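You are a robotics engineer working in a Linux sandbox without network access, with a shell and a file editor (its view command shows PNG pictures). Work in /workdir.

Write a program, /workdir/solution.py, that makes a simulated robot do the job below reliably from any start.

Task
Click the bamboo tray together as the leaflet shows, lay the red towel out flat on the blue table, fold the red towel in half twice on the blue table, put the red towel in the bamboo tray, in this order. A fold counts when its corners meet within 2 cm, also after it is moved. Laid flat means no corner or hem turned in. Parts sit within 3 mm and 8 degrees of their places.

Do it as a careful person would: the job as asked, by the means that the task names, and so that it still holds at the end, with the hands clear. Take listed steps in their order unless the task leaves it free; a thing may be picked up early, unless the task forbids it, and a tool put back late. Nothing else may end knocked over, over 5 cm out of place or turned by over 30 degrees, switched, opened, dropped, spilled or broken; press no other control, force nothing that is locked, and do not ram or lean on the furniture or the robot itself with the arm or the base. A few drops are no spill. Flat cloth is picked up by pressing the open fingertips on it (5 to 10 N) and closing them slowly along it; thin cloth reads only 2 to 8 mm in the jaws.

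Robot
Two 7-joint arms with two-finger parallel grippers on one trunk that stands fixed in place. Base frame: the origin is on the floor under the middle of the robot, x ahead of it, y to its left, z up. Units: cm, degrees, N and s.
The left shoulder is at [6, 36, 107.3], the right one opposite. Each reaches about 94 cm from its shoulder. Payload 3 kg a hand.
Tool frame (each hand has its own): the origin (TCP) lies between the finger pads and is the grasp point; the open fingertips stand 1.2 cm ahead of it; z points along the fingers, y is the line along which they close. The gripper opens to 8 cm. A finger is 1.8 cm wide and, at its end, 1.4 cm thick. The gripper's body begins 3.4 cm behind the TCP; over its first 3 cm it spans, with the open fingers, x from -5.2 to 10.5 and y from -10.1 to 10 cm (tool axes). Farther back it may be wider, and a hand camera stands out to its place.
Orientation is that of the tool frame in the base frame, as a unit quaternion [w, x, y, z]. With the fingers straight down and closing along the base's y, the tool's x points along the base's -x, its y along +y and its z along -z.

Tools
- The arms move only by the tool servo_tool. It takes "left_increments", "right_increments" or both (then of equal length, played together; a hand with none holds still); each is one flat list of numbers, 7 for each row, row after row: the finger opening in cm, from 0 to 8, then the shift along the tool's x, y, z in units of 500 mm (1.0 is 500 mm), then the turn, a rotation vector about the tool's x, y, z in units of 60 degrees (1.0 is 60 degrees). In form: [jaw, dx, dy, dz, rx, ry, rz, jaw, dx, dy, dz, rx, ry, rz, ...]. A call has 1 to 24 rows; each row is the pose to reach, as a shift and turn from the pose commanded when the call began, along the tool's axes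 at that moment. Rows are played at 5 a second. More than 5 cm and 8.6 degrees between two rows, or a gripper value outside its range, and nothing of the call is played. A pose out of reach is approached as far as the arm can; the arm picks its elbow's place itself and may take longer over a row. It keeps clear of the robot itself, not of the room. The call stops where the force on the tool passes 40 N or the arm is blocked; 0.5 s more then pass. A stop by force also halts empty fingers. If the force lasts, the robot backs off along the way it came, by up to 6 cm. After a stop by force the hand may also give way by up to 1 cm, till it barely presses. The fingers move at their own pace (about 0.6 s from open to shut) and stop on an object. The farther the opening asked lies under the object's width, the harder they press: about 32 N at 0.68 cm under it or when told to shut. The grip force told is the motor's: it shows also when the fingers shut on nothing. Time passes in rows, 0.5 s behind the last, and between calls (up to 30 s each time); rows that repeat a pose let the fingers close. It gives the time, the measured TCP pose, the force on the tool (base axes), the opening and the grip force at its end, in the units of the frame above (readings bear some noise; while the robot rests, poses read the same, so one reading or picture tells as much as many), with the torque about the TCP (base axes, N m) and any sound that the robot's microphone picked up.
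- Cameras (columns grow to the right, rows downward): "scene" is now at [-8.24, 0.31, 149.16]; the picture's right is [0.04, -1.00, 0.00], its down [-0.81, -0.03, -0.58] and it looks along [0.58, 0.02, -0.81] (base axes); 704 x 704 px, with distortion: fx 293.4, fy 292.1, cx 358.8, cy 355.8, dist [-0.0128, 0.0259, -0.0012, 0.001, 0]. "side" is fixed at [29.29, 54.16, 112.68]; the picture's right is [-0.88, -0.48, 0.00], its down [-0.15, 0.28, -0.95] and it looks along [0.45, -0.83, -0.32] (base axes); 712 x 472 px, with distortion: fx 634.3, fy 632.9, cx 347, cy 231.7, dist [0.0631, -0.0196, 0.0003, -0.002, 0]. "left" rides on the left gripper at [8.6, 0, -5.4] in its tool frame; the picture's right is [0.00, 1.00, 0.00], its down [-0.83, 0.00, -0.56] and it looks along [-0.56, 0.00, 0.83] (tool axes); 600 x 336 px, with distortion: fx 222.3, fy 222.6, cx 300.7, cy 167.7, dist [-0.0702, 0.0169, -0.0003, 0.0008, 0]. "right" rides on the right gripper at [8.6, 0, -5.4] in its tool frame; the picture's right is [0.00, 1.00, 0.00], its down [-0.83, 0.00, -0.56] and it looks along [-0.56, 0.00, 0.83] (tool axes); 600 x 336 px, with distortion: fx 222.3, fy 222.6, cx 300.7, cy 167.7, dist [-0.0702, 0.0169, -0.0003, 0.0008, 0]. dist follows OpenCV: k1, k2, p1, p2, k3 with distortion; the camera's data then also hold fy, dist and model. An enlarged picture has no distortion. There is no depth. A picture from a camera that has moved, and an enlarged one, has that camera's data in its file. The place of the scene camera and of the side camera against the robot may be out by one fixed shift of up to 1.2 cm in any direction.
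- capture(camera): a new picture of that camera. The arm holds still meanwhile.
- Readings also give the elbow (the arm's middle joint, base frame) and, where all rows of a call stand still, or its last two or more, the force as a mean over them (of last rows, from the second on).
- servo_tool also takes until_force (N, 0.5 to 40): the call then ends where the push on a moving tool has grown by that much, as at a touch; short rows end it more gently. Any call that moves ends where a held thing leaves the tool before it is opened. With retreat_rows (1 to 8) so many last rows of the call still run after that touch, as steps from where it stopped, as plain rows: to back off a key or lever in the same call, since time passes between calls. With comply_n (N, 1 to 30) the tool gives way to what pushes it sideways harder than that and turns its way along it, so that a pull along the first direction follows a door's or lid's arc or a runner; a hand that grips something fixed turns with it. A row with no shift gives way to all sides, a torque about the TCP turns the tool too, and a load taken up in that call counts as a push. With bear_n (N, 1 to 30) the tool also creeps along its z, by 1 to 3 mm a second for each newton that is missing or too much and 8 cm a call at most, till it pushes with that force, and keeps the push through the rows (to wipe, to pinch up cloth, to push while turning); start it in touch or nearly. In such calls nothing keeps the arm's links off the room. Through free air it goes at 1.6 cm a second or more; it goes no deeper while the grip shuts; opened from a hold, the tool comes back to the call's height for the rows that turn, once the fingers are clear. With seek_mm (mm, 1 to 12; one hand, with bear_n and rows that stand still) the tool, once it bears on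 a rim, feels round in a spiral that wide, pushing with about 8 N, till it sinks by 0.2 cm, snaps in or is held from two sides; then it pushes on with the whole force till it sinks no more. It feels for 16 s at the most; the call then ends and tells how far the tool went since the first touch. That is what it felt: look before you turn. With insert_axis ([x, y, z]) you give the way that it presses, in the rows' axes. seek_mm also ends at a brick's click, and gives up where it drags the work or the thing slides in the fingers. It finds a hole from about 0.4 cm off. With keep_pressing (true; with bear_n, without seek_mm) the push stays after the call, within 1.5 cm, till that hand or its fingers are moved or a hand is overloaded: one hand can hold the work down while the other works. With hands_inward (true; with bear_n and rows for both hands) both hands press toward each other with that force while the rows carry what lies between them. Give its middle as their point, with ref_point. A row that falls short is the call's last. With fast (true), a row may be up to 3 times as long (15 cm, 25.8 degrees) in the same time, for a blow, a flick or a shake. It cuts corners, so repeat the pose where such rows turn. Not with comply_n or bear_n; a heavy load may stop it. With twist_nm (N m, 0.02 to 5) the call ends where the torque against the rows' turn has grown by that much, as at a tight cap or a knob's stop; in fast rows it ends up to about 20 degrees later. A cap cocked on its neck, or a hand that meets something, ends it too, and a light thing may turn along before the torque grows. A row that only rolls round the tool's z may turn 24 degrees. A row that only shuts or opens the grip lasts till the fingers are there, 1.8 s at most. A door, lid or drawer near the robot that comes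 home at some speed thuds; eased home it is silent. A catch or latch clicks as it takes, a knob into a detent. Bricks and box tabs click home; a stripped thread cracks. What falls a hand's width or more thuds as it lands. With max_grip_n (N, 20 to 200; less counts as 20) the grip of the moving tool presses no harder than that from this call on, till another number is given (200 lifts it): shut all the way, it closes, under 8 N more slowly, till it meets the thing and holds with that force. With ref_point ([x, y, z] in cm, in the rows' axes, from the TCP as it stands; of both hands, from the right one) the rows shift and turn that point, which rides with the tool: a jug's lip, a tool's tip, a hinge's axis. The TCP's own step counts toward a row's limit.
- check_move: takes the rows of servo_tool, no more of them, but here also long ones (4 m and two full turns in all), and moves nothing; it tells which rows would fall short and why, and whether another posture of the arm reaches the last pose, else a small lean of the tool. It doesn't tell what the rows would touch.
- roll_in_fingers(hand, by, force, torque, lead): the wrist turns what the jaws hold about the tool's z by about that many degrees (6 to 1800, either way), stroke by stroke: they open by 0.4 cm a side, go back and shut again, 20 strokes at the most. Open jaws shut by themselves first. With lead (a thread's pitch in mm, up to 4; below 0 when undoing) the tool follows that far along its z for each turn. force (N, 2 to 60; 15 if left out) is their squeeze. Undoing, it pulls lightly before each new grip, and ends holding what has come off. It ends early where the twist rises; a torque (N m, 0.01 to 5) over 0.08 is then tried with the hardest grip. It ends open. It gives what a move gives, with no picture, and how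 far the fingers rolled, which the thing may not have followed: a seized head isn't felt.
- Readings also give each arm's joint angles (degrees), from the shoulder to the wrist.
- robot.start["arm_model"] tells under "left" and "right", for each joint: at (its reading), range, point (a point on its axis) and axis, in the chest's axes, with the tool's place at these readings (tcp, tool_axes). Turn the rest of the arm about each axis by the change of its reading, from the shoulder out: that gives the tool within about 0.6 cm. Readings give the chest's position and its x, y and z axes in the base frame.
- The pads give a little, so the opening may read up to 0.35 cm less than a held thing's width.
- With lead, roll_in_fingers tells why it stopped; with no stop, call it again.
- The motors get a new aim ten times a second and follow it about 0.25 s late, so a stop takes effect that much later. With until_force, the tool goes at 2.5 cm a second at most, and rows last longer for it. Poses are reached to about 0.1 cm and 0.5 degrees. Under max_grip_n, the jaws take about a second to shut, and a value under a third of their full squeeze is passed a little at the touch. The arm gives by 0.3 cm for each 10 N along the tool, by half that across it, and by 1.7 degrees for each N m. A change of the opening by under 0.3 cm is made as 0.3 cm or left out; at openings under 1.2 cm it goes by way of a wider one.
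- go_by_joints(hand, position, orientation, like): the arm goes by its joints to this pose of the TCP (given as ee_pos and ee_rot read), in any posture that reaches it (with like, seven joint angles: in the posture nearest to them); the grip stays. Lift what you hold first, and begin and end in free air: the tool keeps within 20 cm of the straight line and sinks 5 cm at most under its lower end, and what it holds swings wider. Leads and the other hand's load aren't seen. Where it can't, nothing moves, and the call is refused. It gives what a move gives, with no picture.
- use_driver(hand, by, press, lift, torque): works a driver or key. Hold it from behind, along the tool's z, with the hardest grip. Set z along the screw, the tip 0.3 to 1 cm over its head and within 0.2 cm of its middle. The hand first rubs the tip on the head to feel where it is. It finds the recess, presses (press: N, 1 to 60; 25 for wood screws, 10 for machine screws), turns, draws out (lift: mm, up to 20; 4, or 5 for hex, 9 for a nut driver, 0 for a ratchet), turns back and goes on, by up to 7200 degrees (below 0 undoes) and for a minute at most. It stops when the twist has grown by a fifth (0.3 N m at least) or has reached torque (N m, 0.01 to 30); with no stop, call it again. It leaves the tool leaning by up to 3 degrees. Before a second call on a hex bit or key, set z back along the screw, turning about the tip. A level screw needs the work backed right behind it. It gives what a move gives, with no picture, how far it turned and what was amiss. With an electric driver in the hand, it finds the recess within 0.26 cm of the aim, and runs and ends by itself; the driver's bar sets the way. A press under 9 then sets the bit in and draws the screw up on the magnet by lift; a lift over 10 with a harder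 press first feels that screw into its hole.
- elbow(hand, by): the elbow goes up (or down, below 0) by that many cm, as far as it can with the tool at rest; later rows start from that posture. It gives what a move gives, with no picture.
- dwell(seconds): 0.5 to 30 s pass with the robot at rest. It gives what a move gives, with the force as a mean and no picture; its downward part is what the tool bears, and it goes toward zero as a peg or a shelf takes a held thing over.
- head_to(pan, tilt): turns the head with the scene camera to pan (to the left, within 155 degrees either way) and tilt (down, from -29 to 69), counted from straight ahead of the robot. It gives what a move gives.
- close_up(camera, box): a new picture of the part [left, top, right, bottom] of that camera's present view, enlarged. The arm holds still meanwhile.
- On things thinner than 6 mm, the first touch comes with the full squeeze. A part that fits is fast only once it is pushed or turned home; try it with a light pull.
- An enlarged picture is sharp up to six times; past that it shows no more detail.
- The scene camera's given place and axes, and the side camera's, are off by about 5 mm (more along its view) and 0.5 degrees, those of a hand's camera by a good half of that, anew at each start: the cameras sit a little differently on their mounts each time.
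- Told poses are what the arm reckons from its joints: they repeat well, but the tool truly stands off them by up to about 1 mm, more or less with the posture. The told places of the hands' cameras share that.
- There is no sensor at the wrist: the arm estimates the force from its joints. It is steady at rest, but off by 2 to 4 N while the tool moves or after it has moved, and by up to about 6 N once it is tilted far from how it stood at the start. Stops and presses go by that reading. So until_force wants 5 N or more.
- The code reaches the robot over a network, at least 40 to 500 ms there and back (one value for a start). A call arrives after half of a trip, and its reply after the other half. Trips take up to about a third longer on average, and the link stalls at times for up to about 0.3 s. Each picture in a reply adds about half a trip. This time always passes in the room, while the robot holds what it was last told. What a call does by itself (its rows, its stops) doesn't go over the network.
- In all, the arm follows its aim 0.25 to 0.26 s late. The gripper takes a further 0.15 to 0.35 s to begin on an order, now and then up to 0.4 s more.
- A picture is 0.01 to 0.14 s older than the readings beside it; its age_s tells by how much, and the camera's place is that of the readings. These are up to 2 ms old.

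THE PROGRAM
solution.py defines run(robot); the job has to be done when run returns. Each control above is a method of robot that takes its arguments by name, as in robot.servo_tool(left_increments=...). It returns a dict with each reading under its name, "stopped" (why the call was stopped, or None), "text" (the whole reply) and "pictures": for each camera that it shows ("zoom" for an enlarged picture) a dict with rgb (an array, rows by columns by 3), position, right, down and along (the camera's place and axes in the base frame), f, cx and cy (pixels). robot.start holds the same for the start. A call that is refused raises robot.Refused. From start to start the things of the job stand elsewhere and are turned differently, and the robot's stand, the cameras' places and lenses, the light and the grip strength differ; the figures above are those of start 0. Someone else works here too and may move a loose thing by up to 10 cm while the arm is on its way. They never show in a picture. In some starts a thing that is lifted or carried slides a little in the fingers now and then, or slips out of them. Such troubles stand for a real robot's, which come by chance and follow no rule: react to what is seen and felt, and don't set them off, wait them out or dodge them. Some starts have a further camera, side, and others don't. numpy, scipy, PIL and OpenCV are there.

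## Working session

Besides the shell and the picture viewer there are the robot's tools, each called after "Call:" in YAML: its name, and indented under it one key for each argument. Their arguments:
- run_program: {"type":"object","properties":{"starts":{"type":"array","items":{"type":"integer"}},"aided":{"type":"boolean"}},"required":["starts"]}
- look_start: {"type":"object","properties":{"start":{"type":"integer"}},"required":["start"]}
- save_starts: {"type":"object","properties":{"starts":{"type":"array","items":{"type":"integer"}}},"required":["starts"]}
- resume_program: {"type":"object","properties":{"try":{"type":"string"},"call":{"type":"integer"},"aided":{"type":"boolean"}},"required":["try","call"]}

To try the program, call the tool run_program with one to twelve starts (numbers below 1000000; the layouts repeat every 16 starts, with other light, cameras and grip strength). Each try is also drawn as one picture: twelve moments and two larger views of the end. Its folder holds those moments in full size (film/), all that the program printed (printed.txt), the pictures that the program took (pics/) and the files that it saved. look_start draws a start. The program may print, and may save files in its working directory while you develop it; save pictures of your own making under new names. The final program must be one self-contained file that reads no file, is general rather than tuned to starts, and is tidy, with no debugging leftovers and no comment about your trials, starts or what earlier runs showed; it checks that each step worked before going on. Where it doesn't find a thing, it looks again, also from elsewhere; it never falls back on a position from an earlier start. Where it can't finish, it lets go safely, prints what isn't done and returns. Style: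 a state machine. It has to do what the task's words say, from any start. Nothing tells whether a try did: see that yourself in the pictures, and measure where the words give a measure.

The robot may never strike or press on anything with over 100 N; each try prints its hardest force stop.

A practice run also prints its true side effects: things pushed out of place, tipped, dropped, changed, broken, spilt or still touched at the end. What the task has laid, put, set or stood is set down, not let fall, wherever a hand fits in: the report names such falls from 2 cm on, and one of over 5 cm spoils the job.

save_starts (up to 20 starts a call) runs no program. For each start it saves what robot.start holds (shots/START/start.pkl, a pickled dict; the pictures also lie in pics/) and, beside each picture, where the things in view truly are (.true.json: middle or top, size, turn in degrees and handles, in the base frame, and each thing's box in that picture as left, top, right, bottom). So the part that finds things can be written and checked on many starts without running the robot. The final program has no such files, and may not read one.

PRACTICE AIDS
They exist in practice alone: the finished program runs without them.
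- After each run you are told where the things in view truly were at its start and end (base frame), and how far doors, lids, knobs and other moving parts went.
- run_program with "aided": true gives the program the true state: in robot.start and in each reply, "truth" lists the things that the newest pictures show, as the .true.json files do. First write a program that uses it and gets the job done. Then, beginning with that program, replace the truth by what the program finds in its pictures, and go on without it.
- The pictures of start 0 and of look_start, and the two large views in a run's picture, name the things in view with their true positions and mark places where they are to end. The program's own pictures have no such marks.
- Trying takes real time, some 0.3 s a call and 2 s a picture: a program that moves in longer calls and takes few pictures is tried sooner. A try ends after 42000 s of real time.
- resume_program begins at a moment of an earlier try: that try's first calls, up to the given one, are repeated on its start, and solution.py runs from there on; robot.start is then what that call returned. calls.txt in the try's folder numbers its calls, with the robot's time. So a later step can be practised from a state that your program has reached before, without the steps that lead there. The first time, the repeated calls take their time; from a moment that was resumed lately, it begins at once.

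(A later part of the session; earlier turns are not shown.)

```bash
cd /workdir; sed -n 330,700p src/i_towel.py
```

```text
        """Pull the wrinkles out of the line that has most of them."""
        most = max(slack for slack, _ in self.lines())
        option = self.cheapest([(cost - 2 * slack, [hold, hold.at(span=hold.span + slack + 0.8)])
                                for slack, points in self.lines() if slack > max(0.4, most / 2)
                                for cost, hold in self.holds_at(points, [OUTWARD, ALONG, (0, 0)])])
        if option is None:
            return self.spread
        self.tugs += 1
        self.tug(*option[1])
        return self.judge_towel

    def drag(self):
        """Draw the open towel, by a side that leads, toward where it is folded."""
        towel, options = self.towel, []
        middle, edges = towel.corners.mean(0), np.roll(towel.corners, -1, 0) - towel.corners
        wanted = [self.front + 20.5, np.clip(middle[1], self.middle - 1, self.middle + 9), TOP] - middle
        swing = self.swing()
        for side, edge in enumerate(map(unit, edges)):
            ahead = max(0, wanted @ np.cross(edge, Z))
            way = ahead * np.cross(edge, Z) + np.clip(wanted @ edge, -ahead - 2, ahead + 2) * edge
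            for cost, hold in self.holds_at(self.corner_points(side, 2.5, 2.2), ANY_WAY):
                goal = hold.at(*carry(shift(*(middle + way)) @ turn(Z, swing), hold.middle - middle), way=hold.way + swing)
                goal = easiest(goal.at(span=hold.span + 0.5))
                options.append((cost + self.effort(goal) + np.linalg.norm(wanted - way) - ahead / 5, [hold, goal]))
        option = self.cheapest(options)
        if option is None:
            return self.spread
        self.tug(*option[1])
        self.in_vain = ()
        return self.judge_towel

    def aloft(self, hold):
        """A hold in front of the robot that is high enough for the towel to hang free."""
        return airborne(hold.at(52, AHEAD, TOP + 50, way=90))

    def corner_hold(self, along, across):
        """The best hold for lifting the towel: by a short side with clean corners, and so that it gets turned over."""
        towel, options = self.towel, []
        for side in range(4):
            merit = 5 * (side % 2 != towel.first) - np.minimum(towel.flaws[[side, (side + 1) % 4]], 15).sum() / 4
            for cost, hold in self.holds_at(self.corner_points(side, along, across), [OUTWARD]):
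                turns_over = (hold.middle - towel.cloth.mean(0)) @ toward(hold.way + 90) > 0
                lifted = hold.at(z=TOP + 12)
                options.append((cost - merit - 8 * turns_over + 6 * (hold.way > 150),
                                [hold, lifted, *lifted.towards(self.aloft(hold))]))
        option = self.cheapest(options)
        if option is None:
            raise Trouble("no two corners of the towel are within reach")
        return option[1][0]

    def stretch(self, high, span):
        """Draw the hands apart in one go, up to a span, till the edge between them is taut."""
        if span < high.span + 0.3:
            return high
        self.lead(high.at(span=span), step=max(0.2, (span - high.span) / 44), until_force=5)
        log("  stretched", self.as_held(high).span, self.arms.width("left"), self.arms.width("right"), self.arms.reading["stopped"] or "")  #DEV
        return high.at(span=self.as_held(high).span - 0.3)

    def hanging_length(self, high):
        """How far the towel hangs down from a hold in front of the scene camera."""
        view = self.eyes.scene((45, 120), (-45, 50))
        across, down = np.arange(-high.span / 2 - 5, high.span / 2 + 5, 0.5), np.arange(0, 50, 0.5)
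        points = high.middle + grid([0], across, -down).reshape(len(across), len(down), 3)
        log("  hangs", view.n, *true_towel(view))  #DEV
        return down[(sample(view.colour("towel"), view.project(points)) > 0.5).sum(0) >= 6].max(initial=25)

    def spread(self):
        """Lift the towel by two corners and drag it up over the table's edge, so that a free hem comes to lie in front."""
        arms, heaped = self.arms, self.towel.area < 0.4 * LENGTH * WIDTH
        if abs(self.towel.area - self.spread_area) > 100:
            self.spread_area, self.in_vain = self.towel.area, ()
        if heaped:
            arms.travel({"left": looking_at(self.towel.cloth.mean(0), 38, 180, 22)})
            self.towel = Outline(self.eyes.hand("left"), self, TOP + 0.8)
            log("  from above", self.towel.corners[:, :2].ravel(), self.towel.flaws)  #DEV
            arms.park()
        hold = self.corner_hold(1.5, 1.8) if heaped else self.corner_hold(V.along, V.across)
        log("  hold", hold)  #DEV
        hold = self.pinch(hold).at(z=TOP + 12)
        V.peek(self)  #DEV
        self.lead(hold, *hold.towards(self.aloft(hold)))
        high = self.stretch(self.aloft(hold), (WIDTH if hold.span < WIDTH else LENGTH) - 7)
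        length = self.hanging_length(high)
        log("  length", length)  #DEV
        start = high.at(max(self.front - 5, 29), z=TOP + max(length - 12, 26))
        end = airborne(start.at(self.front + min(length + 2, 33), z=TOP + max(1.4 * length - 41, 3)))
        self.lead(airborne(high.at(start.middle[0])), airborne(start), rest=5)
        self.lead(*map(airborne, start.towards(end)), end.at(z=TOP + 3), step=2.5, enough=any)
        arms.grip(HANDS, PINCH)
        arms.rise(HANDS, 12)
        self.trailed, self.draws, self.tugs, self.areas = True, 0, 0, ()
        return self.judge_towel

    def lay_out(self):
        """Take the towel by the hem that overhangs the table, let it hang out, and lay it down at full length."""
        arms, edge, hold = self.arms, self.hem_in_front(), self.scoop()
        self.trailed, self.in_vain = False, ()
        self.lead(hold.at(48, z=TOP + 20, lean=-15 * X), self.aloft(hold))
        high = self.stretch(self.aloft(hold), edge - 2 * BESIDE - 0.3)
        V.peek(self)  #DEV
        across = high.at(self.front + 19.3, z=TOP + 1.2, way=0)
        manners = [(easiest(across.at(y=y)), -Y) for y in (-6, -4, -8.5)]
        manners += [(airborne(across.at(y=y)), Y) for y in (33, 30.5, 28)]
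        manners += [(easiest(high.at(self.front + 4.5, self.middle + 2)), -X)]
        for end, way in manners if edge == WIDTH else manners[-1:]:
            there, down = laying(high, end, way, LENGTH + WIDTH - edge - TAKEN)
            beyond = end.at(*(end.middle + 3.5 * way))
            if arms.can_follow({hand: [hold.pose(hand) for hold in [*there, *down, beyond]] for hand in HANDS}):
                break
        log("  lay", end, way)  #DEV
        self.lead(*there, rest=5)
        log("  there", *[(self.arms.reading[h + "_elbow"], np.round(self.arms.reading[h + "_joint angles"]).astype(int).tolist()) for h in HANDS])  #DEV
        self.lead(*down, step=2.5, enough=any)
        V.peek(self, "left")  #DEV
        arms.grip(HANDS, 1.1 + 1.4 * max(map(arms.width, HANDS)))
        self.lead(beyond, step=1.5)
        arms.rise(HANDS, 12, jaw=PINCH)
        return self.judge_towel

    def crease_hold(self):
        """The hold at both ends of the flat towel's short middle line."""
        towel, first = self.towel, self.towel.first
        ends = [(towel.corners[k] + towel.corners[(k + 1) % 4]) / 2 for k in (first, first + 2)]
        right, left = sorted(ends, key=lambda end: end @ toward(20))
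        middle, way = (left + right) / 2, unit(left - right)
        along = (towel.cloth - middle)[np.abs((towel.cloth - middle) @ np.cross(Z, way)) < 1] @ way
        middle += (along.min() + along.max()) / 2 * way + (LOW + 0.25 - TOP) * Z
        return Hold(middle - 0.1 * np.cross(Z, way), bearing(way), np.ptp(along) - 5, ALONG, -19 * way)

    def fold(self):
        """Lift the towel by its short middle line till both halves hang, and lay them down sideways."""
        hold = self.crease_hold()
        bow = (hold.middle - self.towel.corners.mean(0)) @ toward(hold.way)
        log("  crease", hold, "bow", bow)  #DEV
        self.tries += 1
        hold = self.pinch(hold.at(span=hold.span - 0.9 * (self.tries % 2 == 0)), [0.12])
        V.peek(self)  #DEV
        if max(map(self.arms.width, HANDS)) > 0.38 and self.tries < 5:
            self.unpinch()
            self.tugs, self.areas = 0, ()
            return self.judge_towel
        hold = hold.at(z=TOP + 26.5, span=hold.span + 0.3)
        high = hold.at(self.front + MARGIN + WIDTH / 2 + max(bow, 0) / 2, self.middle + 22, way=0, lean=-16 * X - 14 * Y)
        touch = high.at(y=self.middle + 8, z=TOP + 18.5, lean=-18 * X - 5 * Y)
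        low = high.at(y=self.middle - 10.5, z=LOW + 0.25, lean=-21 * X + 7 * Y)
        self.lead(hold)
        self.lead(*hold.towards(high))
        self.lead(high.at(y=self.middle + 16, z=TOP + 22.5), touch, *touch.towards(low), low.at(y=self.middle - 12.5))
        V.peek(self, "left")  #DEV
        self.arms.grip(HANDS, 3.0)
        self.folds, self.depths = 1, None
        self.lead(low.at(y=self.middle - 16, z=LOW + 1.75), low.at(y=self.middle - 16, z=TOP + 14), step=2)
        return self.judge_towel

    def draw_to_edge(self):
        """Slide the towel till its front edge stands out over the table's; cloth that hangs down is pulled up first."""
        left, right = self.front_edge()
        way, middle, length = bearing(left - right), (left + right) / 2, np.linalg.norm(left - right)
        inset, x, y, pleats = 4.6, self.front - OVERHANG, None, 0
        if not self.folds:
            self.draws += 1
            y, pleats = np.clip(middle[1], AHEAD - 3, AHEAD), np.clip(self.hem_in_front() - 1 - length, 0, 6)
            spare = max(0, x - left[0], x - right[0])
            inset, x = (14, self.front + 4) if spare > 1.1 else (inset + spare, x)
        elif middle[0] < x:
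            inset = self.depths.mean() - inset
        hold = easiest(Hold(middle + inset * toward(way - 90), way, min(length, WIDTH + 3) - 5, OUTWARD, 0 * X))
        self.tug(hold, hold.at(x + inset, y, way=90, span=hold.span + pleats))
        return self.judge_towel

    def scoop(self):
        """Get a finger of each hand under the cloth that overhangs the table, and shut the other down on it."""
        arms, (left, right), wide = self.arms, self.front_edge(), 6.5
        room = ramp(self.front, 30.5, 35)       # close to the robot's body the hands stand steeper and dip less
        lean = 37 + 8 * room

        def under(x, z, opening=wide):
            lower = np.array([self.front + x, (left + right)[1] / 2, TOP + z])
            return Hold(lower + turn(Y, -lean)[:3, 0] * opening / 2, 90, (left - right)[1] - 2 * BESIDE, OUTWARD, -lean * X)

        ready = under(-4, 10).at(span=LENGTH / 2 - 2 * BESIDE)
        arms.travel(ready.at(z=ready.middle[2] + 4, lean=0 * X).poses(), jaw=wide)
        arms.follow({hand: [pose] for hand, pose in ready.poses().items()})
        for hand, like in zip(HANDS, ([25, 0, 12, 160, -120, 30, 63], [8, 20, 40, 140, -103, 45, 46])):
            arms.repose(hand, ready.pose(hand), like)
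        self.lead(under(-4, 2), under(-4, -1.2 - 2.3 * room), under(-2.5, -2.3 - 1.2 * room), under(-0.6, -2.8 - 0.7 * room),
                  under(-0.45, 0.1), under(0.1, 0.6), step=1.5)
        openings = [*np.arange(wide - 0.8, 1.25, -0.8), 0, 0, 0]
        arms.play({hand: [(now, under(0.1, 0.6, before).pose(hand)) for before, now in zip([wide] + openings, openings)]
                   for hand in HANDS})
        log("  clamped", [(arms.width(h), arms.force(h)) for h in HANDS], tips(arms.pose("left")))  #DEV
        V.peek(self, "left")  #DEV
        if min(map(arms.width, HANDS)) < 0.1 + 0.08 * self.folds:
            arms.grip(HANDS, 2.0)
            self.lead(under(-3, 3.5, 2.0), step=1.5)
            self.withdraw(under(-3, 3.5, 2.0))
            raise Trouble("not all layers of the towel are in the fingers")
        hold = under(0, 5, 0)
        self.lead(hold)
        return hold

    def withdraw(self, hold):
        """Raise the open hands from the table's edge and set them upright."""
        self.lead(hold.at(z=TOP + 10), hold.at(self.front + 10, z=TOP + 18, lean=0 * X), step=4)

    def fold_again(self):
        """Lift the towel by its front edge, lay it down with the back edge in front, and fold the one onto the other."""
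        x, free, hold = self.front, WIDTH - TAKEN + 0.4, self.scoop()
        up = hold.at(x - 4.5, z=TOP + free + 2.5, lean=0 * X)
        self.lead(up.at(x + 3, lean=-10 * X))
        self.lead(up, step=1.5, rest=3)
        out = hold.at(x + MARGIN + free - V.loss, z=TOP + 14, lean=-10 * X)
        self.lead(up.at(z=TOP + free - 5), up.at(x + 6, z=TOP + free - 8), out, step=2.5)
        for _ in range(3):
            view = self.eyes.scene((x - 8, x + 30), (out.middle[1] - 22, out.middle[1] + 22))
            left, right = map(Outline(view, self).square_corner, (0, 1))
            log("  out", view.n, TAKEN, tips(self.arms.pose("left")), "tail", left, right, *true_towel(view))  #DEV
            short = x + MARGIN - min(left[0], right[0])
            if short < 1.6:
                break
            out = out.at(out.middle[0] + short)
            self.lead(out, step=1.5)
        way = bearing(left - right)
        if abs(way - 90) > 12 or abs(short) > 4 or abs(np.linalg.norm(left - right) - LENGTH / 2) > 3:
            raise Trouble("the towel does not trail straight from the hands")
        back, end = toward(way - 90), TAKEN + V.back

        def over(along, z, lean):
            return hold.at(*(left - (hold.span / 2 + BESIDE - 0.45) * toward(way) + along * back + z * Z), way=way, lean=-lean * back)

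        self.lead(over(WIDTH / 2, 14.5, 18), step=2.5)  #DEV
        V.peek(self)  #DEV
        self.lead(over(WIDTH / 2, 14.5, 18), over(end + 1, 7, 28), step=2.5)
        V.tail(self)  #DEV
        corner = Outline(self.eyes.hand("left"), self).square_corner(0)
        log("  corner", corner, "was", left)  #DEV
        if np.linalg.norm(corner - left) < 2.5:
            left = corner
        self.lead(over(end, 1.9, 38), step=1.5)
        V.peek(self, "left")  #DEV
        self.arms.grip(HANDS, 1.3)
        self.folds, self.depths = 2, None
        self.lead(over(end - 4, 4.5, 38), step=1.5)
        self.withdraw(over(end - 4, 4.5, 38))
        return self.judge_towel

    def stow(self):
        """Bring the tray up, take the folded towel by its open edges and lay it in."""
        if not self.bring_tray(np.mean(self.front_edge(), 0)[1] - 32.5):
            return self.judge_towel
        hold, (x, y, _) = self.scoop(), spot(self.tray)
        splay = 7 * ramp(-y, 27, 32)        # far to the right, the wrists have to make room for each other
        high = hold.at(self.front + 4, z=TOP + 25, lean=-15 * X + np.outer([splay, -splay], Y))
        way = wrap(bearing(self.tray[:3, 0]), 90, 180)

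        def over(along, z):
            return high.at(*(np.array([x, y, TOP + z]) + along * toward(way - 90)), way=way)

        self.lead(high, over(V.far, 25), rest=4)
        self.lead(over(V.far, 17.5), over(V.near, 3.3), step=2)
        V.peek(self, "left")  #DEV
        self.arms.grip(HANDS, 1.6)
        self.laid_in = True
        self.lead(over(-7.1, 3.6), over(-7.9, 14), step=1.5)
        return self.check_stowed

    def check_stowed(self):
        """See that the towel lies folded within the tray's walls."""
        towel = self.see_towel(TOP + RIM)
        within = in_tray(self.tray, towel.cloth, -2).mean()
        log("  within", within)  #DEV
        V.finish(self)  #DEV
        if within > 0.95 and 0.75 < towel.area / (LENGTH * WIDTH / 4) < 1.45:
            return None
        self.laid_in = within > 0.1
        return self.give_up if self.laid_in else self.clear_table

    def put_towel_down(self):
        """Take an empty hand away, lower cloth that is still held onto the table, and let go of it."""
        arms = self.arms
        holding = [hand for hand in HANDS if self.holds_cloth(hand)]
        for hand in HANDS:
            if arms.reading[hand + "_elbow"][0] < -14:
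                arms.repose(hand, raised(arms.pose(hand), 5), easy_posture(hand))
        arms.follow({hand: [raised(arms.pose(hand), 0 if hand in holding else 8)] for hand in HANDS}, step=2)
        if not holding:
            return
        self.trailed = False
        arms.park([hand for hand in HANDS if hand not in holding])
        now, y = np.mean([tips(arms.pose(hand)) for hand in holding], 0), self.middle + 5 + 8 * sum(map(SIDE.get, holding))

        def upright(*points):
            """Paths that bring the middle of the hands' hold through points."""
            return {hand: [motion(np.r_[(tips(pose) - now) * [1, 1, 0] + point, -slant(pose)]) @ shift(*-tips(pose)) @ pose
                           for point in points] for hand in holding for pose in [arms.pose(hand)]}

        high = now[2] > TOP + 16
        down = upright([self.front + 18, y, TOP + 2] if high else [*now[:2], TOP + 2])
        if high:
            arms.follow(upright([*now[:2], max(now[2], TOP + 26)], [self.front + 24, y, TOP + 42], [self.front + 18, y, TOP + 14]), step=3)
        arms.follow(down, step=1.5, until_force=12)
        arms.grip(holding, PINCH)
        arms.rise(holding, 12)
```

```bash
cd /workdir; cat src/e_arms.py; cat src/z_job.py
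```

```text
# ---------------------------------------------------------------- arms

def hand_at(point, heading, lean=0.0):
    """Fingers down, the camera on the side of the heading; with lean the wrist moves to that side."""
    return shift(*point) @ turn(Z, heading) @ turn(X, 180) @ turn(Y, -lean)


def tips_at(point, heading, lean=np.zeros(3)):
    """The fingertips at a point; lean is a level vector, in degrees, along which the wrist leans over."""
    return motion(np.r_[point, np.cross(Z, lean)]) @ hand_at(TIP * Z, heading)


def tips(pose):
    return carry(pose, TIP * Z)


def raised(pose, height):
    return shift(0, 0, height) @ pose


def shoulder(hand):
    return np.array([6.0, 36.0 * SIDE[hand], 107.3])


def easy_posture(hand):
    return [27 * SIDE[hand], -42, 0, 155, 0, 67, 26 * SIDE[hand]]


def slant(pose):
    """The rotation vector that tips a tool from straight down to its direction."""
    axis = np.cross(-Z, pose[:3, 2])
    return unit(axis + 1e-9 * X) * np.degrees(np.arccos(np.clip(-pose[2, 2], -1, 1)))


def winding(hand, pose):
    """How far the wrist is wound outward from the camera facing its shoulder; about -120 to 210 is in reach."""
    upright = motion(np.r_[0, 0, 0, -slant(pose)]) @ pose
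    return wrap(-SIDE[hand] * (bearing(upright[:3, 0]) - bearing(shoulder(hand) - spot(pose))), 45)


def outreach(hand, pose):
    """From the shoulder to the wrist."""
    return carry(pose, -21 * Z) - shoulder(hand)


def strain(hand, pose):
    """Zero for a pose that the arm reaches with ease, about 1 at its limits."""
    stretch = np.linalg.norm(outreach(hand, pose))
    return (max(0, stretch - 72, 31 - stretch) / 5) ** 2 + max(0, (abs(winding(hand, pose) - 45) - 120) / 35) ** 2


def reaching(hand, point):
    """How a wrist has to lean toward its shoulder for the fingertips to reach a point with ease."""
    way = unit((shoulder(hand) - point) * [1, 1, 0])
    return way * next((lean for lean in range(0, 70, 2)
                       if np.linalg.norm(outreach(hand, tips_at(point, 0, lean * way))) < 71), 70)


def fingers(opening):
    inner = opening / 2
    return [Prism([(-1.05, side * y, z) for y, z in ((inner, TIP), (inner + 1.4, TIP), (inner + 2.6, -3.4), (inner, -3.4))],
                  2.1 * X) for side in (1, -1)]


def touching(pose, opening):
    """A pose raised or lowered till its lowest fingertip just meets the table."""
    return raised(pose, TOP - carry(pose, grid((-0.9, 0.9), (-opening / 2 - 1.4, opening / 2 + 1.4), [TIP]))[:, 2].min())


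def hand_shape(opening):
    return Shape([box((-5.2, 5.2), (-10.1, 10.1), (-10, -3.4)), box((5, 10.5), (-2.5, 2.5), (-10, -3.4)),
                  box((-5.5, 5.5), (-5.5, 5.5), (-28, -10)), *fingers(opening)], pitch=0.8)


def gap(shape, pose, others):
    """The least distance from a shape to other things (shape, pose); below zero where they overlap."""
    least = np.inf
    for other, other_pose in others:
        between = inverse(other_pose) @ pose
        least = min(least, other.distance(carry(between, shape.points)).min(),
                    shape.distance(carry(inverse(between), other.points)).min())
    return least


class Arms:
    """Moves the hands through poses of the base frame."""

    def __init__(self, robot):
        self.robot, self.reading = robot, robot.start
        self.jaw = dict.fromkeys(HANDS, 8.0)
        self.clicks = 0             # how often something was heard to click home

    def pose(self, hand):
        pose = shift(*self.reading[hand + "_ee_pos"])
        pose[:3, :3] = Rotation.from_quat(np.roll(self.reading[hand + "_ee_rot"], -1)).as_matrix()
        return pose

    def width(self, hand):
        return self.reading[hand + "_gripper_width"]

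    def force(self, hand): return np.array(self.reading[hand + "_wrist_force"])  #DEV
    def increments(self, plan):
        return {hand + "_increments": [float(value) for jaw, pose in rows
                                       for value in (jaw, *difference(self.pose(hand), pose) / np.repeat([50, 60], 3))]
                for hand, rows in plan.items()}

    def play(self, plan, **options):
        """One call of rows (opening, pose) for each hand in the plan; tells whether it ran to its end."""
        self.reading = self.robot.servo_tool(**self.increments(plan), **options)
        self.jaw.update({hand: rows[-1][0] for hand, rows in plan.items()})
        self.clicks += bool(re.search("heard:.*(snap|click)", self.reading["text"]))
        note(self, plan, options)  #DEV
        if "left the tool" in (self.reading["stopped"] or ""):
            raise Slip("what the hand held has slipped out of it")
        return not self.reading["stopped"]

    def follow(self, paths, step=4.5, jaw=None, rest=0, **options):
        """Lead hands through their lists of poses, all together; tells whether they arrived."""
        self.jaw.update({hand: jaw for hand in paths if jaw is not None})
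        limits = np.array([step, 20.0 if step > 5 else 8.0])
        if step > 5:
            options["fast"] = True
        waypoints = list(zip(*paths.values()))
        while waypoints:
            now, rows = [self.pose(hand) for hand in paths], []
            for goals in waypoints:
                count = max(1, *(int(np.ceil((apart(a, b) / limits).max() - 0.05)) for a, b in zip(now, goals)))
                rows += [[a @ motion(difference(a, b) * (k + 1) / count) for a, b in zip(now, goals)]
                         for k in range(count)]
                now = goals
            rows += rows[-1:] * rest if len(rows) + rest <= 24 else []
            rows, waypoints = rows[:24], rows[24:]
            plan = {hand: [(self.jaw[hand], row[k]) for row in rows] for k, hand in enumerate(paths)}
            if not self.play(plan, **options):
                return False
            slack = [6, 20] if waypoints else [0.8, 3]
            if any(np.any(apart(self.pose(hand), plan[hand][-1][1]) > slack) for hand in paths):
                return False
        return True

    def can_follow(self, paths):
        """Whether the robot reckons that the hands get through their poses; nothing moves."""
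        plan = {hand: [(self.jaw[hand], pose) for pose in poses] for hand, poses in paths.items()}
        try:
            text = self.robot.check_move(**self.increments(plan))["text"]
            if "fall short" in text: log("    check", text[:330])  #DEV
            return "fall short" not in text
        except self.robot.Refused as refusal:
            log("    check refused", refusal)  #DEV
            return False

    def move(self, hand, *poses, **options):
        return self.follow({hand: poses}, **options)

    def rise(self, hands, height, **options):
        return self.follow({hand: [raised(self.pose(hand), height)] for hand in hands}, **options)

    def grip(self, hands, opening, **options):
        self.play({hand: [(opening, self.pose(hand))] for hand in hands}, **options)

    def route(self, hand, goal, height):
        """Poses up to a height, across with the wrist unwinding the way it can, and down to the goal."""
        start = self.pose(hand)
        a, b = (np.r_[spot(pose)[:2], max(height, pose[2, 3]), slant(pose), winding(hand, pose)] for pose in (start, goal))
        poses = []
        for share in np.linspace(0, 1, 4):
            state = a + (b - a) * share
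            heading = bearing(shoulder(hand) - state[:3]) - SIDE[hand] * state[6]
            poses.append(motion(state[:6]) @ hand_at((0, 0, 0), heading))
        return poses + [goal]

    def travel(self, goals, height=TOP + 16, step=9.0, jaw=None):
        """Bring hands to poses in free air, changing an arm's posture if it falls short."""
        if not self.follow({hand: self.route(hand, goal, height) for hand, goal in goals.items()}, step, jaw, rest=1):
            if self.reading["stopped"]:
                raise Trouble("a hand was stopped on its way: " + self.reading["stopped"])
        for hand, goal in goals.items():
            if np.any(apart(self.pose(hand), goal) > [0.8, 3]) and not self.move(hand, goal):
                self.rise([hand], max(0, height + 6 - self.pose(hand)[2, 3]))
                self.repose(hand, raised(goal, max(0, height + 6 - goal[2, 3])))
                if not self.move(hand, goal):
                    raise Trouble(f"the {hand} hand does not reach its goal")

    def repose(self, hand, goal, like=None):
        """Go to a pose by the joints, which frees an arm from an awkward posture."""
        w_last = Rotation.from_matrix(goal[:3, :3]).as_quat()
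        try:
            self.reading = self.robot.go_by_joints(hand=hand, position=spot(goal).tolist(),
                                                   orientation=np.roll(w_last, 1).tolist(), **({"like": like} if like else {}))
            note(self, {}, "joints")  #DEV
        except self.robot.Refused as refusal:
            raise Trouble(f"the {hand} arm finds no posture: {refusal}")

    def reach_out(self, hand):
        """Swing an elbow forward over its shoulder; led round the outside, it could not follow the hand inward."""
        self.repose(hand, hand_at((68, 36 * SIDE[hand], 100), 180), [0, 17, 0, 106, 0, 57, 0])

    def park(self, hands=HANDS, jaw=None):
        """Take hands out to the sides, clear of the table and of the scene camera's view."""
        goals, step = {hand: hand_at((35, 50 * SIDE[hand], 108), 180) for hand in hands}, 9
        for hand, goal in goals.items():
            if abs(self.reading[hand + "_joint angles"][0]) > 100 and self.reading[hand + "_elbow"][2] < 120:
                log("  low elbow", hand, self.reading[hand + "_elbow"], self.reading[hand + "_joint angles"])  #DEV
                step = 3
                self.rise([hand], max(0, TOP + 20 - self.pose(hand)[2, 3]), step=step)
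                with contextlib.suppress(Trouble):
                    self.repose(hand, goal, easy_posture(hand))
        away = {hand: goal for hand, goal in goals.items() if np.any(apart(self.pose(hand), goal) > [1, 3])}
        if away:
            self.travel(away, TOP + 22, step, jaw)
        for hand, goal in goals.items():
            twisted = np.abs(np.subtract(self.reading[hand + "_joint angles"], easy_posture(hand))).max() > 60
            if twisted or SIDE[hand] * self.reading[hand + "_elbow"][1] < 27:
                self.repose(hand, goal, easy_posture(hand))


# ---------------------------------------------------------------- the job

ATTEMPTS = 12                   # how often one step is tried


class Job(Assembly, Laundry):
    """The state machine: each state is a method that gives the next state, or None at the end."""

    calibrated = False

    def carry_on(self):
        """Go on with the first step that is not done yet."""
        if not self.calibrated:
            return self.look_round
        if len(self.seated) < len(SITES):
            return self.find_parts
        return self.check_stowed if self.laid_in else self.clear_table

    def recover(self):
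        """Put down what the hands hold and take them out of the way."""
        if len(self.seated) == len(SITES):
            self.put_towel_down()
        else:
            self.put_part_down()
            if self.loose and self.loose[0][0] == self.kind and self.arms.pose("right")[2, 3] < TOP + 30:
                return self.find_again
        self.arms.park(jaw=8.0)
        return self.carry_on

    def give_up(self):
        """Say what is left to do, and leave the work in a safe state."""
        steps = [f"click in the {kind}" for k, (kind, _) in enumerate(SITES) if k not in self.seated]
        steps += ["lay the towel flat", "fold it", "fold it again", "put it in the tray"][self.folds + bool(self.folds):]
        print("Not done: " + ", ".join(steps) + ".")
        try:
            self.recover()
            self.arms.park()
        except (Trouble, self.arms.robot.Refused) as trouble:
            print(f"The hands could not be taken clear: {trouble}")

    def work(self):
        state, visits = self.carry_on, collections.Counter()
        while state:
            key = state.__name__, len(self.seated), self.folds
            visits[key] += state not in (self.carry_on, self.judge_towel, self.smooth)
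            if state not in (self.carry_on, self.judge_towel): log("==", *key)  #DEV
            if V.over(self): return  #DEV
            if visits[key] > ATTEMPTS:
                return self.give_up()
            try:
                state = state()
            except (Trouble, self.arms.robot.Refused) as trouble:
                print(f"{state.__name__}: {trouble}")
                log("TROUBLE", trouble)  #DEV
                state = self.recover


def run(robot):
    Job(robot).work()
```

```bash
cd /workdir; ls runs | tail -14; cat dev/devtools.py 2>/dev/null | head -120; cat dev/x1.py; cat dev/cr.py; cat dev/flat.py; grep -n "out \|peek\|corner" runs/035_start322/log.txt | head -30
```

```text
033_start319
034_start313
035_start322
035_start324
035_start326
035_start327
035_start329
035_start330
035_start331
035_start333
035_start335
035_start340
035_start345
035_start351
import builtins, pickle, os, traceback
np.set_printoptions(precision=2,suppress=True,linewidth=220)
LOGT=[0]
def log(*a):
    with open('log.txt','a') as f: builtins.print('%6.1f'%LOGT[0],*['%.2f'%x if isinstance(x,(float,np.floating)) else x for x in a],file=f)
def extra(r): return [l[:110] for l in r['text'].split('\n') if l and not l.startswith(('stops so far','left_','right_','t:','chest','head','left j','right j','truth'))]
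def note(arms,plan,options):
    r=arms.reading; LOGT[0]=r['t']; e=extra(r)
    bad=[(h,apart(arms.pose(h),rows[-1][1])) for h,rows in plan.items() if np.any(apart(arms.pose(h),rows[-1][1])>[.8,3])]
    expected=isinstance(options,dict) and ('until_force' in options or 'seek_mm' in options or 'bear_n' in options)
    if expected: e=[l for l in e if 'heard' in l or 'short' in l or 'left the' in l or 'its limit' in l or 'leant' in l or 'blocked' in l]; bad=[]
    if e or bad or options=='joints':
        log('     !',options,e,bad,[(h,r[h+'_ee_pos'],np.round(r[h+'_joint angles']).astype(int).tolist()) for h in (plan or HANDS)] if bad or options=='joints' else '')
TRUTH={}; NPIC=[0]
def keep(eyes,camera,view,r):
    LOGT[0]=eyes.arms.reading['t']; NPIC[0]+=1
    z=dict(r['pictures']['zoom']); z['rgb']=cv2.imencode('.jpg',z['rgb'],[1,95])[1]
    view.n=NPIC[0]; view.truth=r.get('truth',[])
    with open('views.pkl','ab') as f: pickle.dump(dict(n=NPIC[0],t=LOGT[0],camera=camera,pic=z,error=eyes.error[camera],tint=view.tint,truth=view.truth,pose={h:eyes.arms.pose(h) for h in HANDS},width={h:eyes.arms.width(h) for h in HANDS}),f)
DEVNAMES={'board':'back board','block':'name block','rail':'black side rail','tray':'bamboo tray'}
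def versus(view,kind,pose):
    sh=TRAY if kind=='tray' else SHAPES[kind]; c=carry(pose,(sh.low+sh.high)/2+[0,0,.38*(kind=='tray')])
    ts=[t for t in view.truth if t['name']==DEVNAMES[kind] and 'centre' in t]
    if not ts: return ''
    t=min(ts,key=lambda t:np.linalg.norm(t['centre']-c))
    return 'err %s yaw %.1f tilt %s/%.1f'%(pose[:3,:3].T@(c-t['centre']),wrap(bearing(pose[:,0])-t['yaw']-90*(kind in('rail','tray')),0,180),t['tilt'],np.degrees(np.arccos(np.clip(pose[2,2],-1,1))))
def true_towel(view):
    for t in view.truth:
        if t['name']=='red towel':
            C=np.array(t['own_corners']); g=[round(float(np.linalg.norm(C[i]-C[j])),1) for i in range(4) for j in range(i)]
            return C.ravel().round(1).tolist(),t['top_z'],t['lies_open'],*(['GAPS',g] if min(g)<5 else [])
    return ()
class V:
    press=10; loss=7.2; back=0.15; unpinch=1; along=3.0; across=4.5; far=10.0; near=-5.5; peeks=True
    @staticmethod
    def peek(job,hand=None):
        if not V.peeks: return
        if hand: view=job.eyes.take(hand,(170,110,430,336))
        else: view=job.eyes.take('scene',(130,80,570,520))
        log('   peek',view.n,[tips(job.arms.pose(h)) for h in HANDS],*true_towel(view))
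    @staticmethod
    def tail(job):
        if not V.peeks: return
        y=tips(job.arms.pose('left'))[1]-10; view=job.eyes.scene((job.front-8,job.front+30),(y-22,y+22))
        log('   tail',view.n,*true_towel(view))
    @staticmethod
    def finish(job):
        x,y,_=spot(job.tray); view=job.eyes.scene((x-22,x+22),(y-22,y+22)); log('FINAL',view.n,spot(job.tray),*true_towel(view))
    t0=None; cap=400
    @staticmethod
    def begin(job):
        if V.t0 is None: V.t0=LOGT[0]; log('CLOTH begins')
    @staticmethod
    def over(job):
        if V.t0 is not None and LOGT[0]>V.t0+V.cap: log('CAPPED'); return True
def run(robot):
    import time
    t=time.time(); h=int(np.asarray(robot.start['pictures']['scene']['rgb'],np.int64).sum())
    V.cap=400; log('variant',0)
    try: Job(robot).work()
    except Exception as e: log(traceback.format_exc()[-700:])
    log('END real',time.time()-t,'cpu',time.process_time())
"""cr.py RUN start:n ...: the unrectified towel, cropped and enlarged"""
from lib import *
ims=[]
for x in sys.argv[2:]:
    s,x=x.split(':'); R=records(f'/workdir/runs/{sys.argv[1]}_start{s}')
    for n in x.split(','):
        r=R[int(n)]; im=bright(cv2.imdecode(r['pic']['rgb'],1)[...,::-1],.7).copy()
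        if r['camera']=='scene':
            v=view_of(r); m=cv2.morphologyEx((v.colour('towel')>.5).astype(np.uint8),cv2.MORPH_CLOSE,np.ones((21,21))); c=max(cv2.findContours(m,0,1)[0],key=cv2.contourArea); x0,y0,w,h=cv2.boundingRect(c)
            im=im[max(0,y0-15):y0+h+15,max(0,x0-15):x0+w+15]
        im=cv2.resize(im,(500,460),interpolation=cv2.INTER_CUBIC); cv2.putText(im,f'{s}:{n}',(4,18),0,.6,(0,255,255),2); ims.append(im)
mont(ims,'/workdir/dev/m.png',4,500)
"""flat.py RUN start:n,n ... : rectified scene views of the towel (x up, y left), hand views as they are"""
from lib import *
a=sys.argv[2:]; w=460;c=4
if '-w' in a: k=a.index('-w'); w=int(a[k+1]); del a[k:k+2]
if '-c' in a: k=a.index('-c'); c=int(a[k+1]); del a[k:k+2]
ims=[]
for x in a:
    s,x=x.split(':'); R=records(f'/workdir/runs/{sys.argv[1]}_start{s}')
    for n in x.split(','):
        r=R[int(n)]; im=bright(cv2.imdecode(r['pic']['rgb'],1)[...,::-1],.7).copy()
        t=[t for t in r['truth'] if t['name']=='red towel']
        if r['camera']=='scene' and t and t[0]['top_z']<90 and abs(r['pose']['left'][1,3]-50)<2:
            v=view_of(r); C=np.array(t[0]['own_corners']); m=(C.max(0)+C.min(0))/2 if np.ptp(C,axis=0).max()>8 else np.array(t[0]['centre'])
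            P=grid(m[0]+np.linspace(23,-23,414),m[1]+np.linspace(31,-31,558),[74.2]).reshape(414,558,3)
            im=cv2.remap(im,v.project(P).astype(np.float32),None,cv2.INTER_CUBIC)
            for k,q in enumerate(C): cv2.putText(im,str(k),(int((m[1]+31-q[1])*9)-4,int((m[0]+23-q[0])*9)+4),0,.45,(0,255,0),1)
        elif r['camera']=='scene': im=im[int(im.shape[0]*.2):int(im.shape[0]*.94)]
        cv2.putText(im,f'{s}:{n}',(4,18),0,.6,(0,255,255),2); ims.append(im)
mont(ims,'/workdir/dev/m.png',c,w)
117: 296.6    peek 35 [array([80.15, 24.39, 74.99]), array([48.69, 24.32, 75.04])] [45.6, 1.4, 74.1, 81.2, 1.4, 74.1, 81.5, 46.9, 74.1, 45.9, 47.1, 74.1] 76.30 0.94
118: 305.7    peek 36 [array([76.75, -4.11, 75.01]), array([45.08, -3.94, 74.98])] [42.0, 18.8, 74.1, 77.6, 18.9, 74.1, 78.2, 18.6, 74.2, 42.7, 19.1, 74.2] 76.40 0.51 GAPS [35.6, 36.2, 0.7, 0.8, 34.9, 35.5]
132: 342.2    peek 39 [array([40.62, 17.1 , 74.77]), array([40.74, -2.95, 74.88])] [38.7, 18.1, 76.5, 73.0, 18.6, 74.1, 73.4, 18.4, 74.2, 38.9, 18.4, 76.5] 76.60 0.51 GAPS [34.4, 34.8, 0.5, 0.4, 34.2, 34.6]
133: 352.9   out 40 2.50 [69.2  17.21 88.14] tail [43.87 19.91 74.  ] [42.5 -5.  74. ] [68.7, 18.2, 90.7, 44.2, 19.7, 74.3, 44.1, 19.6, 74.1, 68.8, 18.5, 90.4] 90.70 0.41 GAPS [29.5, 29.7, 0.2, 0.4, 29.4, 29.6]
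134: 354.5    peek 41 [array([61.42, 17.07, 88.4 ]), array([60.22, -3.06, 88.41])] [60.6, 18.1, 90.9, 44.3, 19.7, 74.3, 44.2, 19.6, 74.1, 60.8, 18.4, 90.7] 90.90 0.30 GAPS [23.3, 23.5, 0.2, 0.4, 23.3, 23.5]
136: 358.0   corner [44.15 19.5  74.  ] was [43.87 19.91 74.  ]
137: 359.4      ! {} ['left hand out of reach, approached as far as the arm can: row 3 (row 3: joint 6 at its end (1 is at the should'] [('left', array([2.72, 5.31])), ('right', array([1.41, 2.27]))] [('left', [46.44, 17.59, 79.52], [71, 34, -38, 158, 0, -32, -51]), ('right', [45.1, -2.51, 78.23], [56, 28, -15, 132, -101, 19, 55])]
156: 406.3    peek 47 [array([59.42, 18.32, 74.86]), array([43.85, 15.07, 75.22])] [41.1, 22.5, 74.1, 44.9, 22.8, 74.2, 44.9, 22.7, 74.1, 43.1, 20.1, 74.4] 77.30 0.26 GAPS [3.8, 3.8, 0.1, 3.1, 3.3, 3.2]
171: 452.1    peek 51 [array([50.06, 15.9 , 74.93]), array([55.9 , -2.02, 74.96])] [53.9, 14.2, 76.3, 55.4, 14.4, 76.2, 53.5, 11.8, 75.6, 62.1, -3.6, 74.2] 80.10 0.24 GAPS [1.5, 2.5, 3.3, 19.7, 19.3, 17.7]
196: 531.9    peek 55 [array([58.45, 10.93, 75.23]), array([43.53, 10.56, 75.12])] [43.3, -15.9, 74.1, 40.8, 18.0, 74.1, 45.9, 19.7, 74.1, 39.0, -8.8, 68.7] 78.90 0.40
214: 597.0    peek 58 [array([76.52, 12.91, 74.87]), array([47.21, 11.27, 75.05])] [41.3, 12.0, 74.5, 58.8, 20.8, 74.1, 68.5, -4.6, 74.2, 65.5, -16.7, 74.2] 79.90 0.47
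230: 644.8    peek 61 [array([49.09, 22.08, 74.79]), array([65.14, -6.91, 74.78])] [68.2, -18.4, 74.6, 62.5, 0.2, 75.3, 57.9, 10.6, 74.1, 45.0, 21.9, 75.4] 80.10 0.43
```

```bash
cd /workdir; cat src/d_find.py; cat src/f_eyes.py; cat dev/k8.py; cat dev/kin.py
```

```text
# ---------------------------------------------------------------- finding things

def cells(x, y, step, height=0.0):
    return grid(np.arange(*x, step), np.arange(*y, step), [height])


def on_table(table, points, margin=0.0):
    local = carry(inverse(table), points)
    return (np.abs(local[..., 0] - TABLE_SIZE[0] / 2) < TABLE_SIZE[0] / 2 - margin) & (
        np.abs(local[..., 1]) < TABLE_SIZE[1] / 2 - margin)


def patches(view, wanted, height, step, join=1):
    """Connected patches of a mask on the level plane at a height, as points, largest first."""
    xs, ys = np.arange(15, 120, step), np.arange(-90, 90, step)
    points = grid(xs, ys, [height]).reshape(len(xs), len(ys), 3)
    mask = wanted(points, view.project(points)).astype(np.uint8)
    count, labels = cv2.connectedComponents(cv2.morphologyEx(mask, cv2.MORPH_CLOSE, disc(join)))
    return sorted((points[labels == k] for k in range(1, count)), key=len, reverse=True)


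def find_table(view):
    """The table's pose: its origin is the middle of its front edge."""
    return search(view, TABLE, [shift(0, 0, TOP)], cells((20, 60), (-35, 35), 0.7), view.colour("table"), 0.7)


def find_leaflet(view, table):
    poses = [table @ turn(Z, yaw) for yaw in np.arange(-24, 25, 3.0)]
    return search(view, LEAFLET, poses, cells((28, 62), (-42, 42), 1.0), view.colour("paper"), 1.0)


def find_tray(view, table):
    colour = view.colour("tray")
    found = patches(view, lambda p, uv: (sample(colour, uv) > 0.5) & on_table(table, p, 2.5), TOP + RIM / 2, 0.5)
    if not found:
        return None, 0.0
    (x, y), _, yaw = cv2.minAreaRect(found[0][:, :2].astype(np.float32))
    poses = [shift(x, y, TOP) @ turn(Z, yaw + quarter + extra) for quarter in range(0, 360, 90) for extra in (-3, 0, 3)]
    return search(view, TRAY, poses, cells((-4, 4.1), (-4, 4.1), 0.5), colour, 0.5, count=2)


def resting(kind, lying, yaw, floor=TOP):
    """The pose of a part whose middle is over the base origin, standing or lying on its side."""
    shape = SHAPES[kind]
    height = shape.high[1] if lying else shape.middle[2]
    return shift(0, 0, floor + height) @ turn(Z, yaw) @ turn(X, (94 if kind == "rail" else 90) * lying) @ shift(*-shape.middle)


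def middle_of(kind, pose):
    return carry(pose, SHAPES[kind].middle)


def is_lying(pose):
    return pose[2, 2] < 0.7


def covered(view, things, margin):
    """A mask of the pixels that known things (shape, pose) take up, with a margin in pixels."""
    mask = np.zeros(view.light.shape, np.uint8)
    for shape, pose in things:
        for prism in shape.prisms:
            corners = view.project(carry(pose, prism.corners))
            cv2.fillConvexPoly(mask, cv2.convexHull(np.rint(np.clip(corners, -9999, 9999)).astype(np.int32)), 1)
    return cv2.dilate(mask, disc(margin)) > 0


def towel_mask(view, scale):
    """The red of the towel and the cream lines in it, but not dark things that lie on it."""
    red = cv2.morphologyEx((view.colour("towel") > 0.5).astype(np.uint8), cv2.MORPH_OPEN, disc(1))
    around = blur(view.light * red, 2 * scale) / (blur(red.astype(np.float32), 2 * scale) + 1e-6)
    lines = (view.light > around + 0.1) | (view.colour("towel") > 0.2)
    return (cv2.morphologyEx(red, cv2.MORPH_CLOSE, disc(1.2 * scale)) > 0) & lines


def in_tray(tray, points, margin=0.0):
    local = carry(inverse(tray), points)
    return (np.abs(local[..., 0]) < 14.4 - margin) & (np.abs(local[..., 1]) < 11 - margin)


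def part_colour(view, kind, point, tray):
    """Where a view has the colour of a part; in front of the tray, the part has to stand out from bamboo."""
    differs = ramp(view.red - 0.3 * view.yellow, 0.22, 0.27) if kind == "board" else ramp(view.yellow, 0.36, 0.26)
    return np.where(covered(view, [(TRAY, tray)], 0), differs, view.colour(kind, view.scale(point)))


def find_part(view, kind, middle, floor, region, tray, others):
    """The likeliest pose of a kind of part in a region of a floor, and its score; others are known things."""
    scale = view.scale(middle)
    unexplained = ~covered(view, others + [(TRAY, tray)] * int(floor == TOP), 3)
    free = unexplained & ~towel_mask(view, scale)
    colour = part_colour(view, kind, middle, tray) * free
    edges = blur(np.abs(view.grain(1)) * free, 0.6 * scale)
    hint = (blur(colour, 1) > 0.5) & (edges > 0.06)
    if kind == "block":
        hint |= (edges > 0.15) & free & (view.colour("table") > 0.5)
    found = [(None, 0.0)]
    for lying in (False, True):
        poses = [resting(kind, lying, yaw, floor) for yaw in range(0, 360 if lying else 180, 5)]
        for patch in patches(view, lambda points, uv: sample(hint, uv) & region(points),
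                             middle_of(kind, poses[0])[2], 0.45, 3)[:5]:
            if len(patch) > 15:
                found.append(search(view, SHAPES[kind], poses, patch * [1, 1, 0], colour, 0.45, 3, (), unexplained))
    return max(found, key=lambda item: item[1])


def widest_four(hull):
    """The four points of a convex ring that span the largest area: near left, near right, far right, far left."""
    lever = np.cross(hull[None, :, None] - hull[:, None, None], hull[None, None] - hull[:, None, None])[..., 2]
    a, c = np.unravel_index(np.ptp(lever, axis=2).argmax(), lever.shape[:2])
    four = hull[[a, lever[a, c].argmin(), c, lever[a, c].argmax()]]
    return max((np.roll(four, k, 0) for k in range(4)),
               key=lambda ring: sum(corner @ toward(135 + 90 * k) for k, corner in enumerate(ring)))


class Outline:
    """The towel as it shows from above: its area, its four outermost corners in turn and how it fills them."""

    def __init__(self, view, place, height=TOP, step=0.25):
        xs, ys = np.arange(place.front - 12, place.front + 72, step), np.arange(-85, 85, step)
        points = grid(xs, ys, [height]).reshape(len(xs), len(ys), 3)
        uv = view.project(points).astype(np.float32)
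        red, blue = (cv2.remap(view.colour(name).astype(np.float32), uv, None, cv2.INTER_LINEAR) > 0.5
                     for name in ("towel", "table"))
        red = cv2.morphologyEx(red.astype(np.uint8), cv2.MORPH_OPEN, disc(1))
        hem = (cv2.dilate(red, disc(1.3 / step)) > 0) & ~blue & place.bare(points, 0.4)
        mask = cv2.morphologyEx(red | hem, cv2.MORPH_CLOSE, disc(0.8 / step))
        rims, _ = cv2.findContours(mask, cv2.RETR_EXTERNAL, cv2.CHAIN_APPROX_NONE)
        rim = max(rims, key=cv2.contourArea, default=None)
        if rim is None or cv2.contourArea(rim) * step ** 2 < 60:
            raise Trouble("the towel is not in sight")
        self.cloth = points[cv2.drawContours(0 * mask, [rim], 0, 1, -1) > 0]
        self.rim = points[rim[:, 0, 1], rim[:, 0, 0]]
        self.area = len(self.cloth) * step ** 2
        self.corners = widest_four(self.rim[cv2.convexHull(rim, returnPoints=False)[:, 0]])
        self.sides = np.linalg.norm(np.roll(self.corners, -1, 0) - self.corners, axis=1)
        self.first = int(self.sides[1::2].sum() > self.sides[::2].sum())        # the first long side
        within = np.linalg.norm(self.cloth - self.corners[:, None], axis=2) < 7
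        self.flaws = np.abs(within.sum(1) * step ** 2 - 43)
        self.dent = -Prism(self.corners - Z * 50, Z * 100).distance(self.rim).min()

    def square_corner(self, k):
        """A corner of an outline that lies square to the table, from the two edges that meet in it."""
        near = self.rim[np.linalg.norm(self.rim - self.corners[k], axis=1) < 6]
        outward = toward(135 + 90 * k).round() + Z
        return np.sort(near * outward, 0)[-len(near) // 3:].mean(0) * outward


# ---------------------------------------------------------------- cameras

class Eyes:
    """Takes pictures and keeps what is learnt about each camera: its mounting error and the table's tint."""

    def __init__(self, robot, arms):
        self.robot, self.arms = robot, arms
        self.error = {camera: np.zeros(6) for camera in ("scene", *HANDS)}
        self.tint, self.full = {}, dict(robot.start["pictures"])

    def aim_head(self, pan, tilt):
        self.robot.head_to(pan=pan, tilt=tilt)
        self.full["scene"] = self.robot.capture(camera="scene")["pictures"]["scene"]

    def take(self, camera, corners=None):
        height, width = self.full[camera]["rgb"].shape[:2]
        corners = np.clip([0, 0, width, height] if corners is None else corners, 0, [width, height] * 2)
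        reply = self.robot.close_up(camera=camera, box=[int(value) for value in corners])
        view = View(reply["pictures"]["zoom"], self.error[camera], self.tint.get(camera))
        self.tint[camera] = view.tint
        keep(self, camera, view, reply)  #DEV
        return view

    def scene(self, x, y):
        """The scene camera's view of a stretch of the table."""
        uv = View(self.full["scene"], self.error["scene"], np.zeros(2)).project(grid(x, y, (TOP, TOP + 6)))
        return self.take("scene", np.r_[uv.min(0), uv.max(0)])

    def hand(self, hand):
        self.arms.reading = self.robot.dwell(seconds=0.5)
        return self.take(hand, (70, 0, 530, 258))


def looking_at(point, distance, heading, lean):
    """The pose of a hand whose camera has a point in the middle of its picture."""
    pose = hand_at((0, 0, 0), heading, lean)
    return placed(pose, np.asarray(point) - carry(pose, np.array([8.6, 0, -5.4]) + distance * np.array([-0.37, 0, 0.93])))
from kin import *
import subprocess,glob
exec(''.join(l for f in sorted(glob.glob('/workdir/src/[a-z]_*.py')) for l in open(f) if '#DEV' not in l))
A=arms(); np.set_printoptions(precision=0,suppress=True,linewidth=200)
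L=[38,23,7,157,-134,47,87]; R=[19,24,23,158,-134,52,82]
def track(holds,q0):
    out={}
    for hand,q in zip(HANDS,q0):
        a=A[hand]; q=np.radians(q); prev=holds[0].pose(hand); worst=99; fail=None
        for i,h in enumerate(holds):
            P=h.pose(hand); n=max(1,int((apart(prev,P)/[5,10]).max()+1))
            for k in range(n):
                Q=prev@motion(difference(prev,P)*(k+1)/n); q,ok=a.ik(Q[:3,3],Q[:3,:3],q,14,0.05)
                if not ok: q,ok=a.ik(Q[:3,3],Q[:3,:3],q,30,0)
                if not ok and fail is None: fail=i
                worst=min(worst,a.margin(q))
            prev=P
        out[hand]=(fail,round(worst),np.degrees(q).round().astype(int).tolist(),round(max(np.linalg.norm(outreach(hand,h.pose(hand))) for h in holds)))
    return out
for front in (35.3,40.3):
    lean=45; middle=.73*front-21; span=30.8
    h=Hold(np.array([front-2.5,2,TOP-3])+turn(Y,-lean)[:3,0]*3.25,90,span,OUTWARD,-lean*X)
    high=airborne(h.at(52,2.5,TOP+50)); up=[h,h,h.at(48,z=TOP+20,lean=-15*X),high]
    across = high.at(front + 19.3, z=TOP + 1.2, way=0)
    manners = [(airborne(across.at(y=y)), Y) for y in (33,)]
    manners += [(easiest(across.at(y=y)), -Y) for y in (-3, -5.5,-8,-11)]+[(airborne(across.at(y=y)), -Y) for y in (-8,-11,-14)]
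    for end,way in manners:
        there,down=laying(high,end,way,47.4); beyond=end.at(*(end.middle+3.5*way))
        print('   ',end.middle,way,[(v[:2],v[3]) for v in track(up+there+down+[beyond],(L,R)).values()],'lean start',there[-1].lean[:,:2].ravel(),'end',end.lean[:,:2].ravel(),'crowd',round(max(h.crowding() for h in there+down),2))
import numpy as np,pickle
from scipy.spatial.transform import Rotation as Rot
class Arm:
    def __init__(s,m,chest):
        s.at=np.radians(m['at']); s.lim=np.radians(m['range']); s.P=np.array(m['point'])+chest; s.A=np.array(m['axis']); s.A/=np.linalg.norm(s.A,axis=1)[:,None]
        s.tcp=np.array(m['tcp'])+chest; s.R=np.array(m['tool_axes']).T
    def fk(s,q):
        R=np.eye(3);t=np.zeros(3);P=[];A=[]
        for i in range(7):
            P.append(R@s.P[i]+t);A.append(R@s.A[i])
            Ri=Rot.from_rotvec(s.A[i]*(q[i]-s.at[i])).as_matrix()
            t=R@(s.P[i]-Ri@s.P[i])+t;R=R@Ri
        return R@s.tcp+t,R@s.R,np.array(P),np.array(A)
    def ik(s,p,R,q,it=60,center=0.0):
        q=q.copy()
        for k in range(it):
            pc,Rc,P,A=s.fk(q)
            e=np.r_[(p-pc)/30,Rot.from_matrix(R@Rc.T).as_rotvec()]
            if np.abs(e).max()<1e-3 and (center==0 or k>it//2): return q,True
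            J=np.vstack([np.cross(A,pc-P).T/30,A.T])
            Ji=J.T@np.linalg.inv(J@J.T+1e-3*np.eye(6))
            dq=Ji@e
            if center:
                u=(q-s.lim.mean(1))/(np.ptp(s.lim,axis=1)/2); dq+=(np.eye(7)-Ji@J)@(-center*u**5)
            dq*=min(1,0.4/np.abs(dq).max())
            q=np.clip(q+dq,s.lim[:,0],s.lim[:,1])
        return q,np.abs(e).max()<3e-3
    def margin(s,q): return np.degrees(np.minimum(q-s.lim[:,0],s.lim[:,1]-q).min())
def arms(i=0):
    st=pickle.load(open(f'/workdir/shots/{i}/start.pkl','rb'))
    return {h:Arm(st['arm_model'][h],np.array(st['chest position'])) for h in('left','right')}
```

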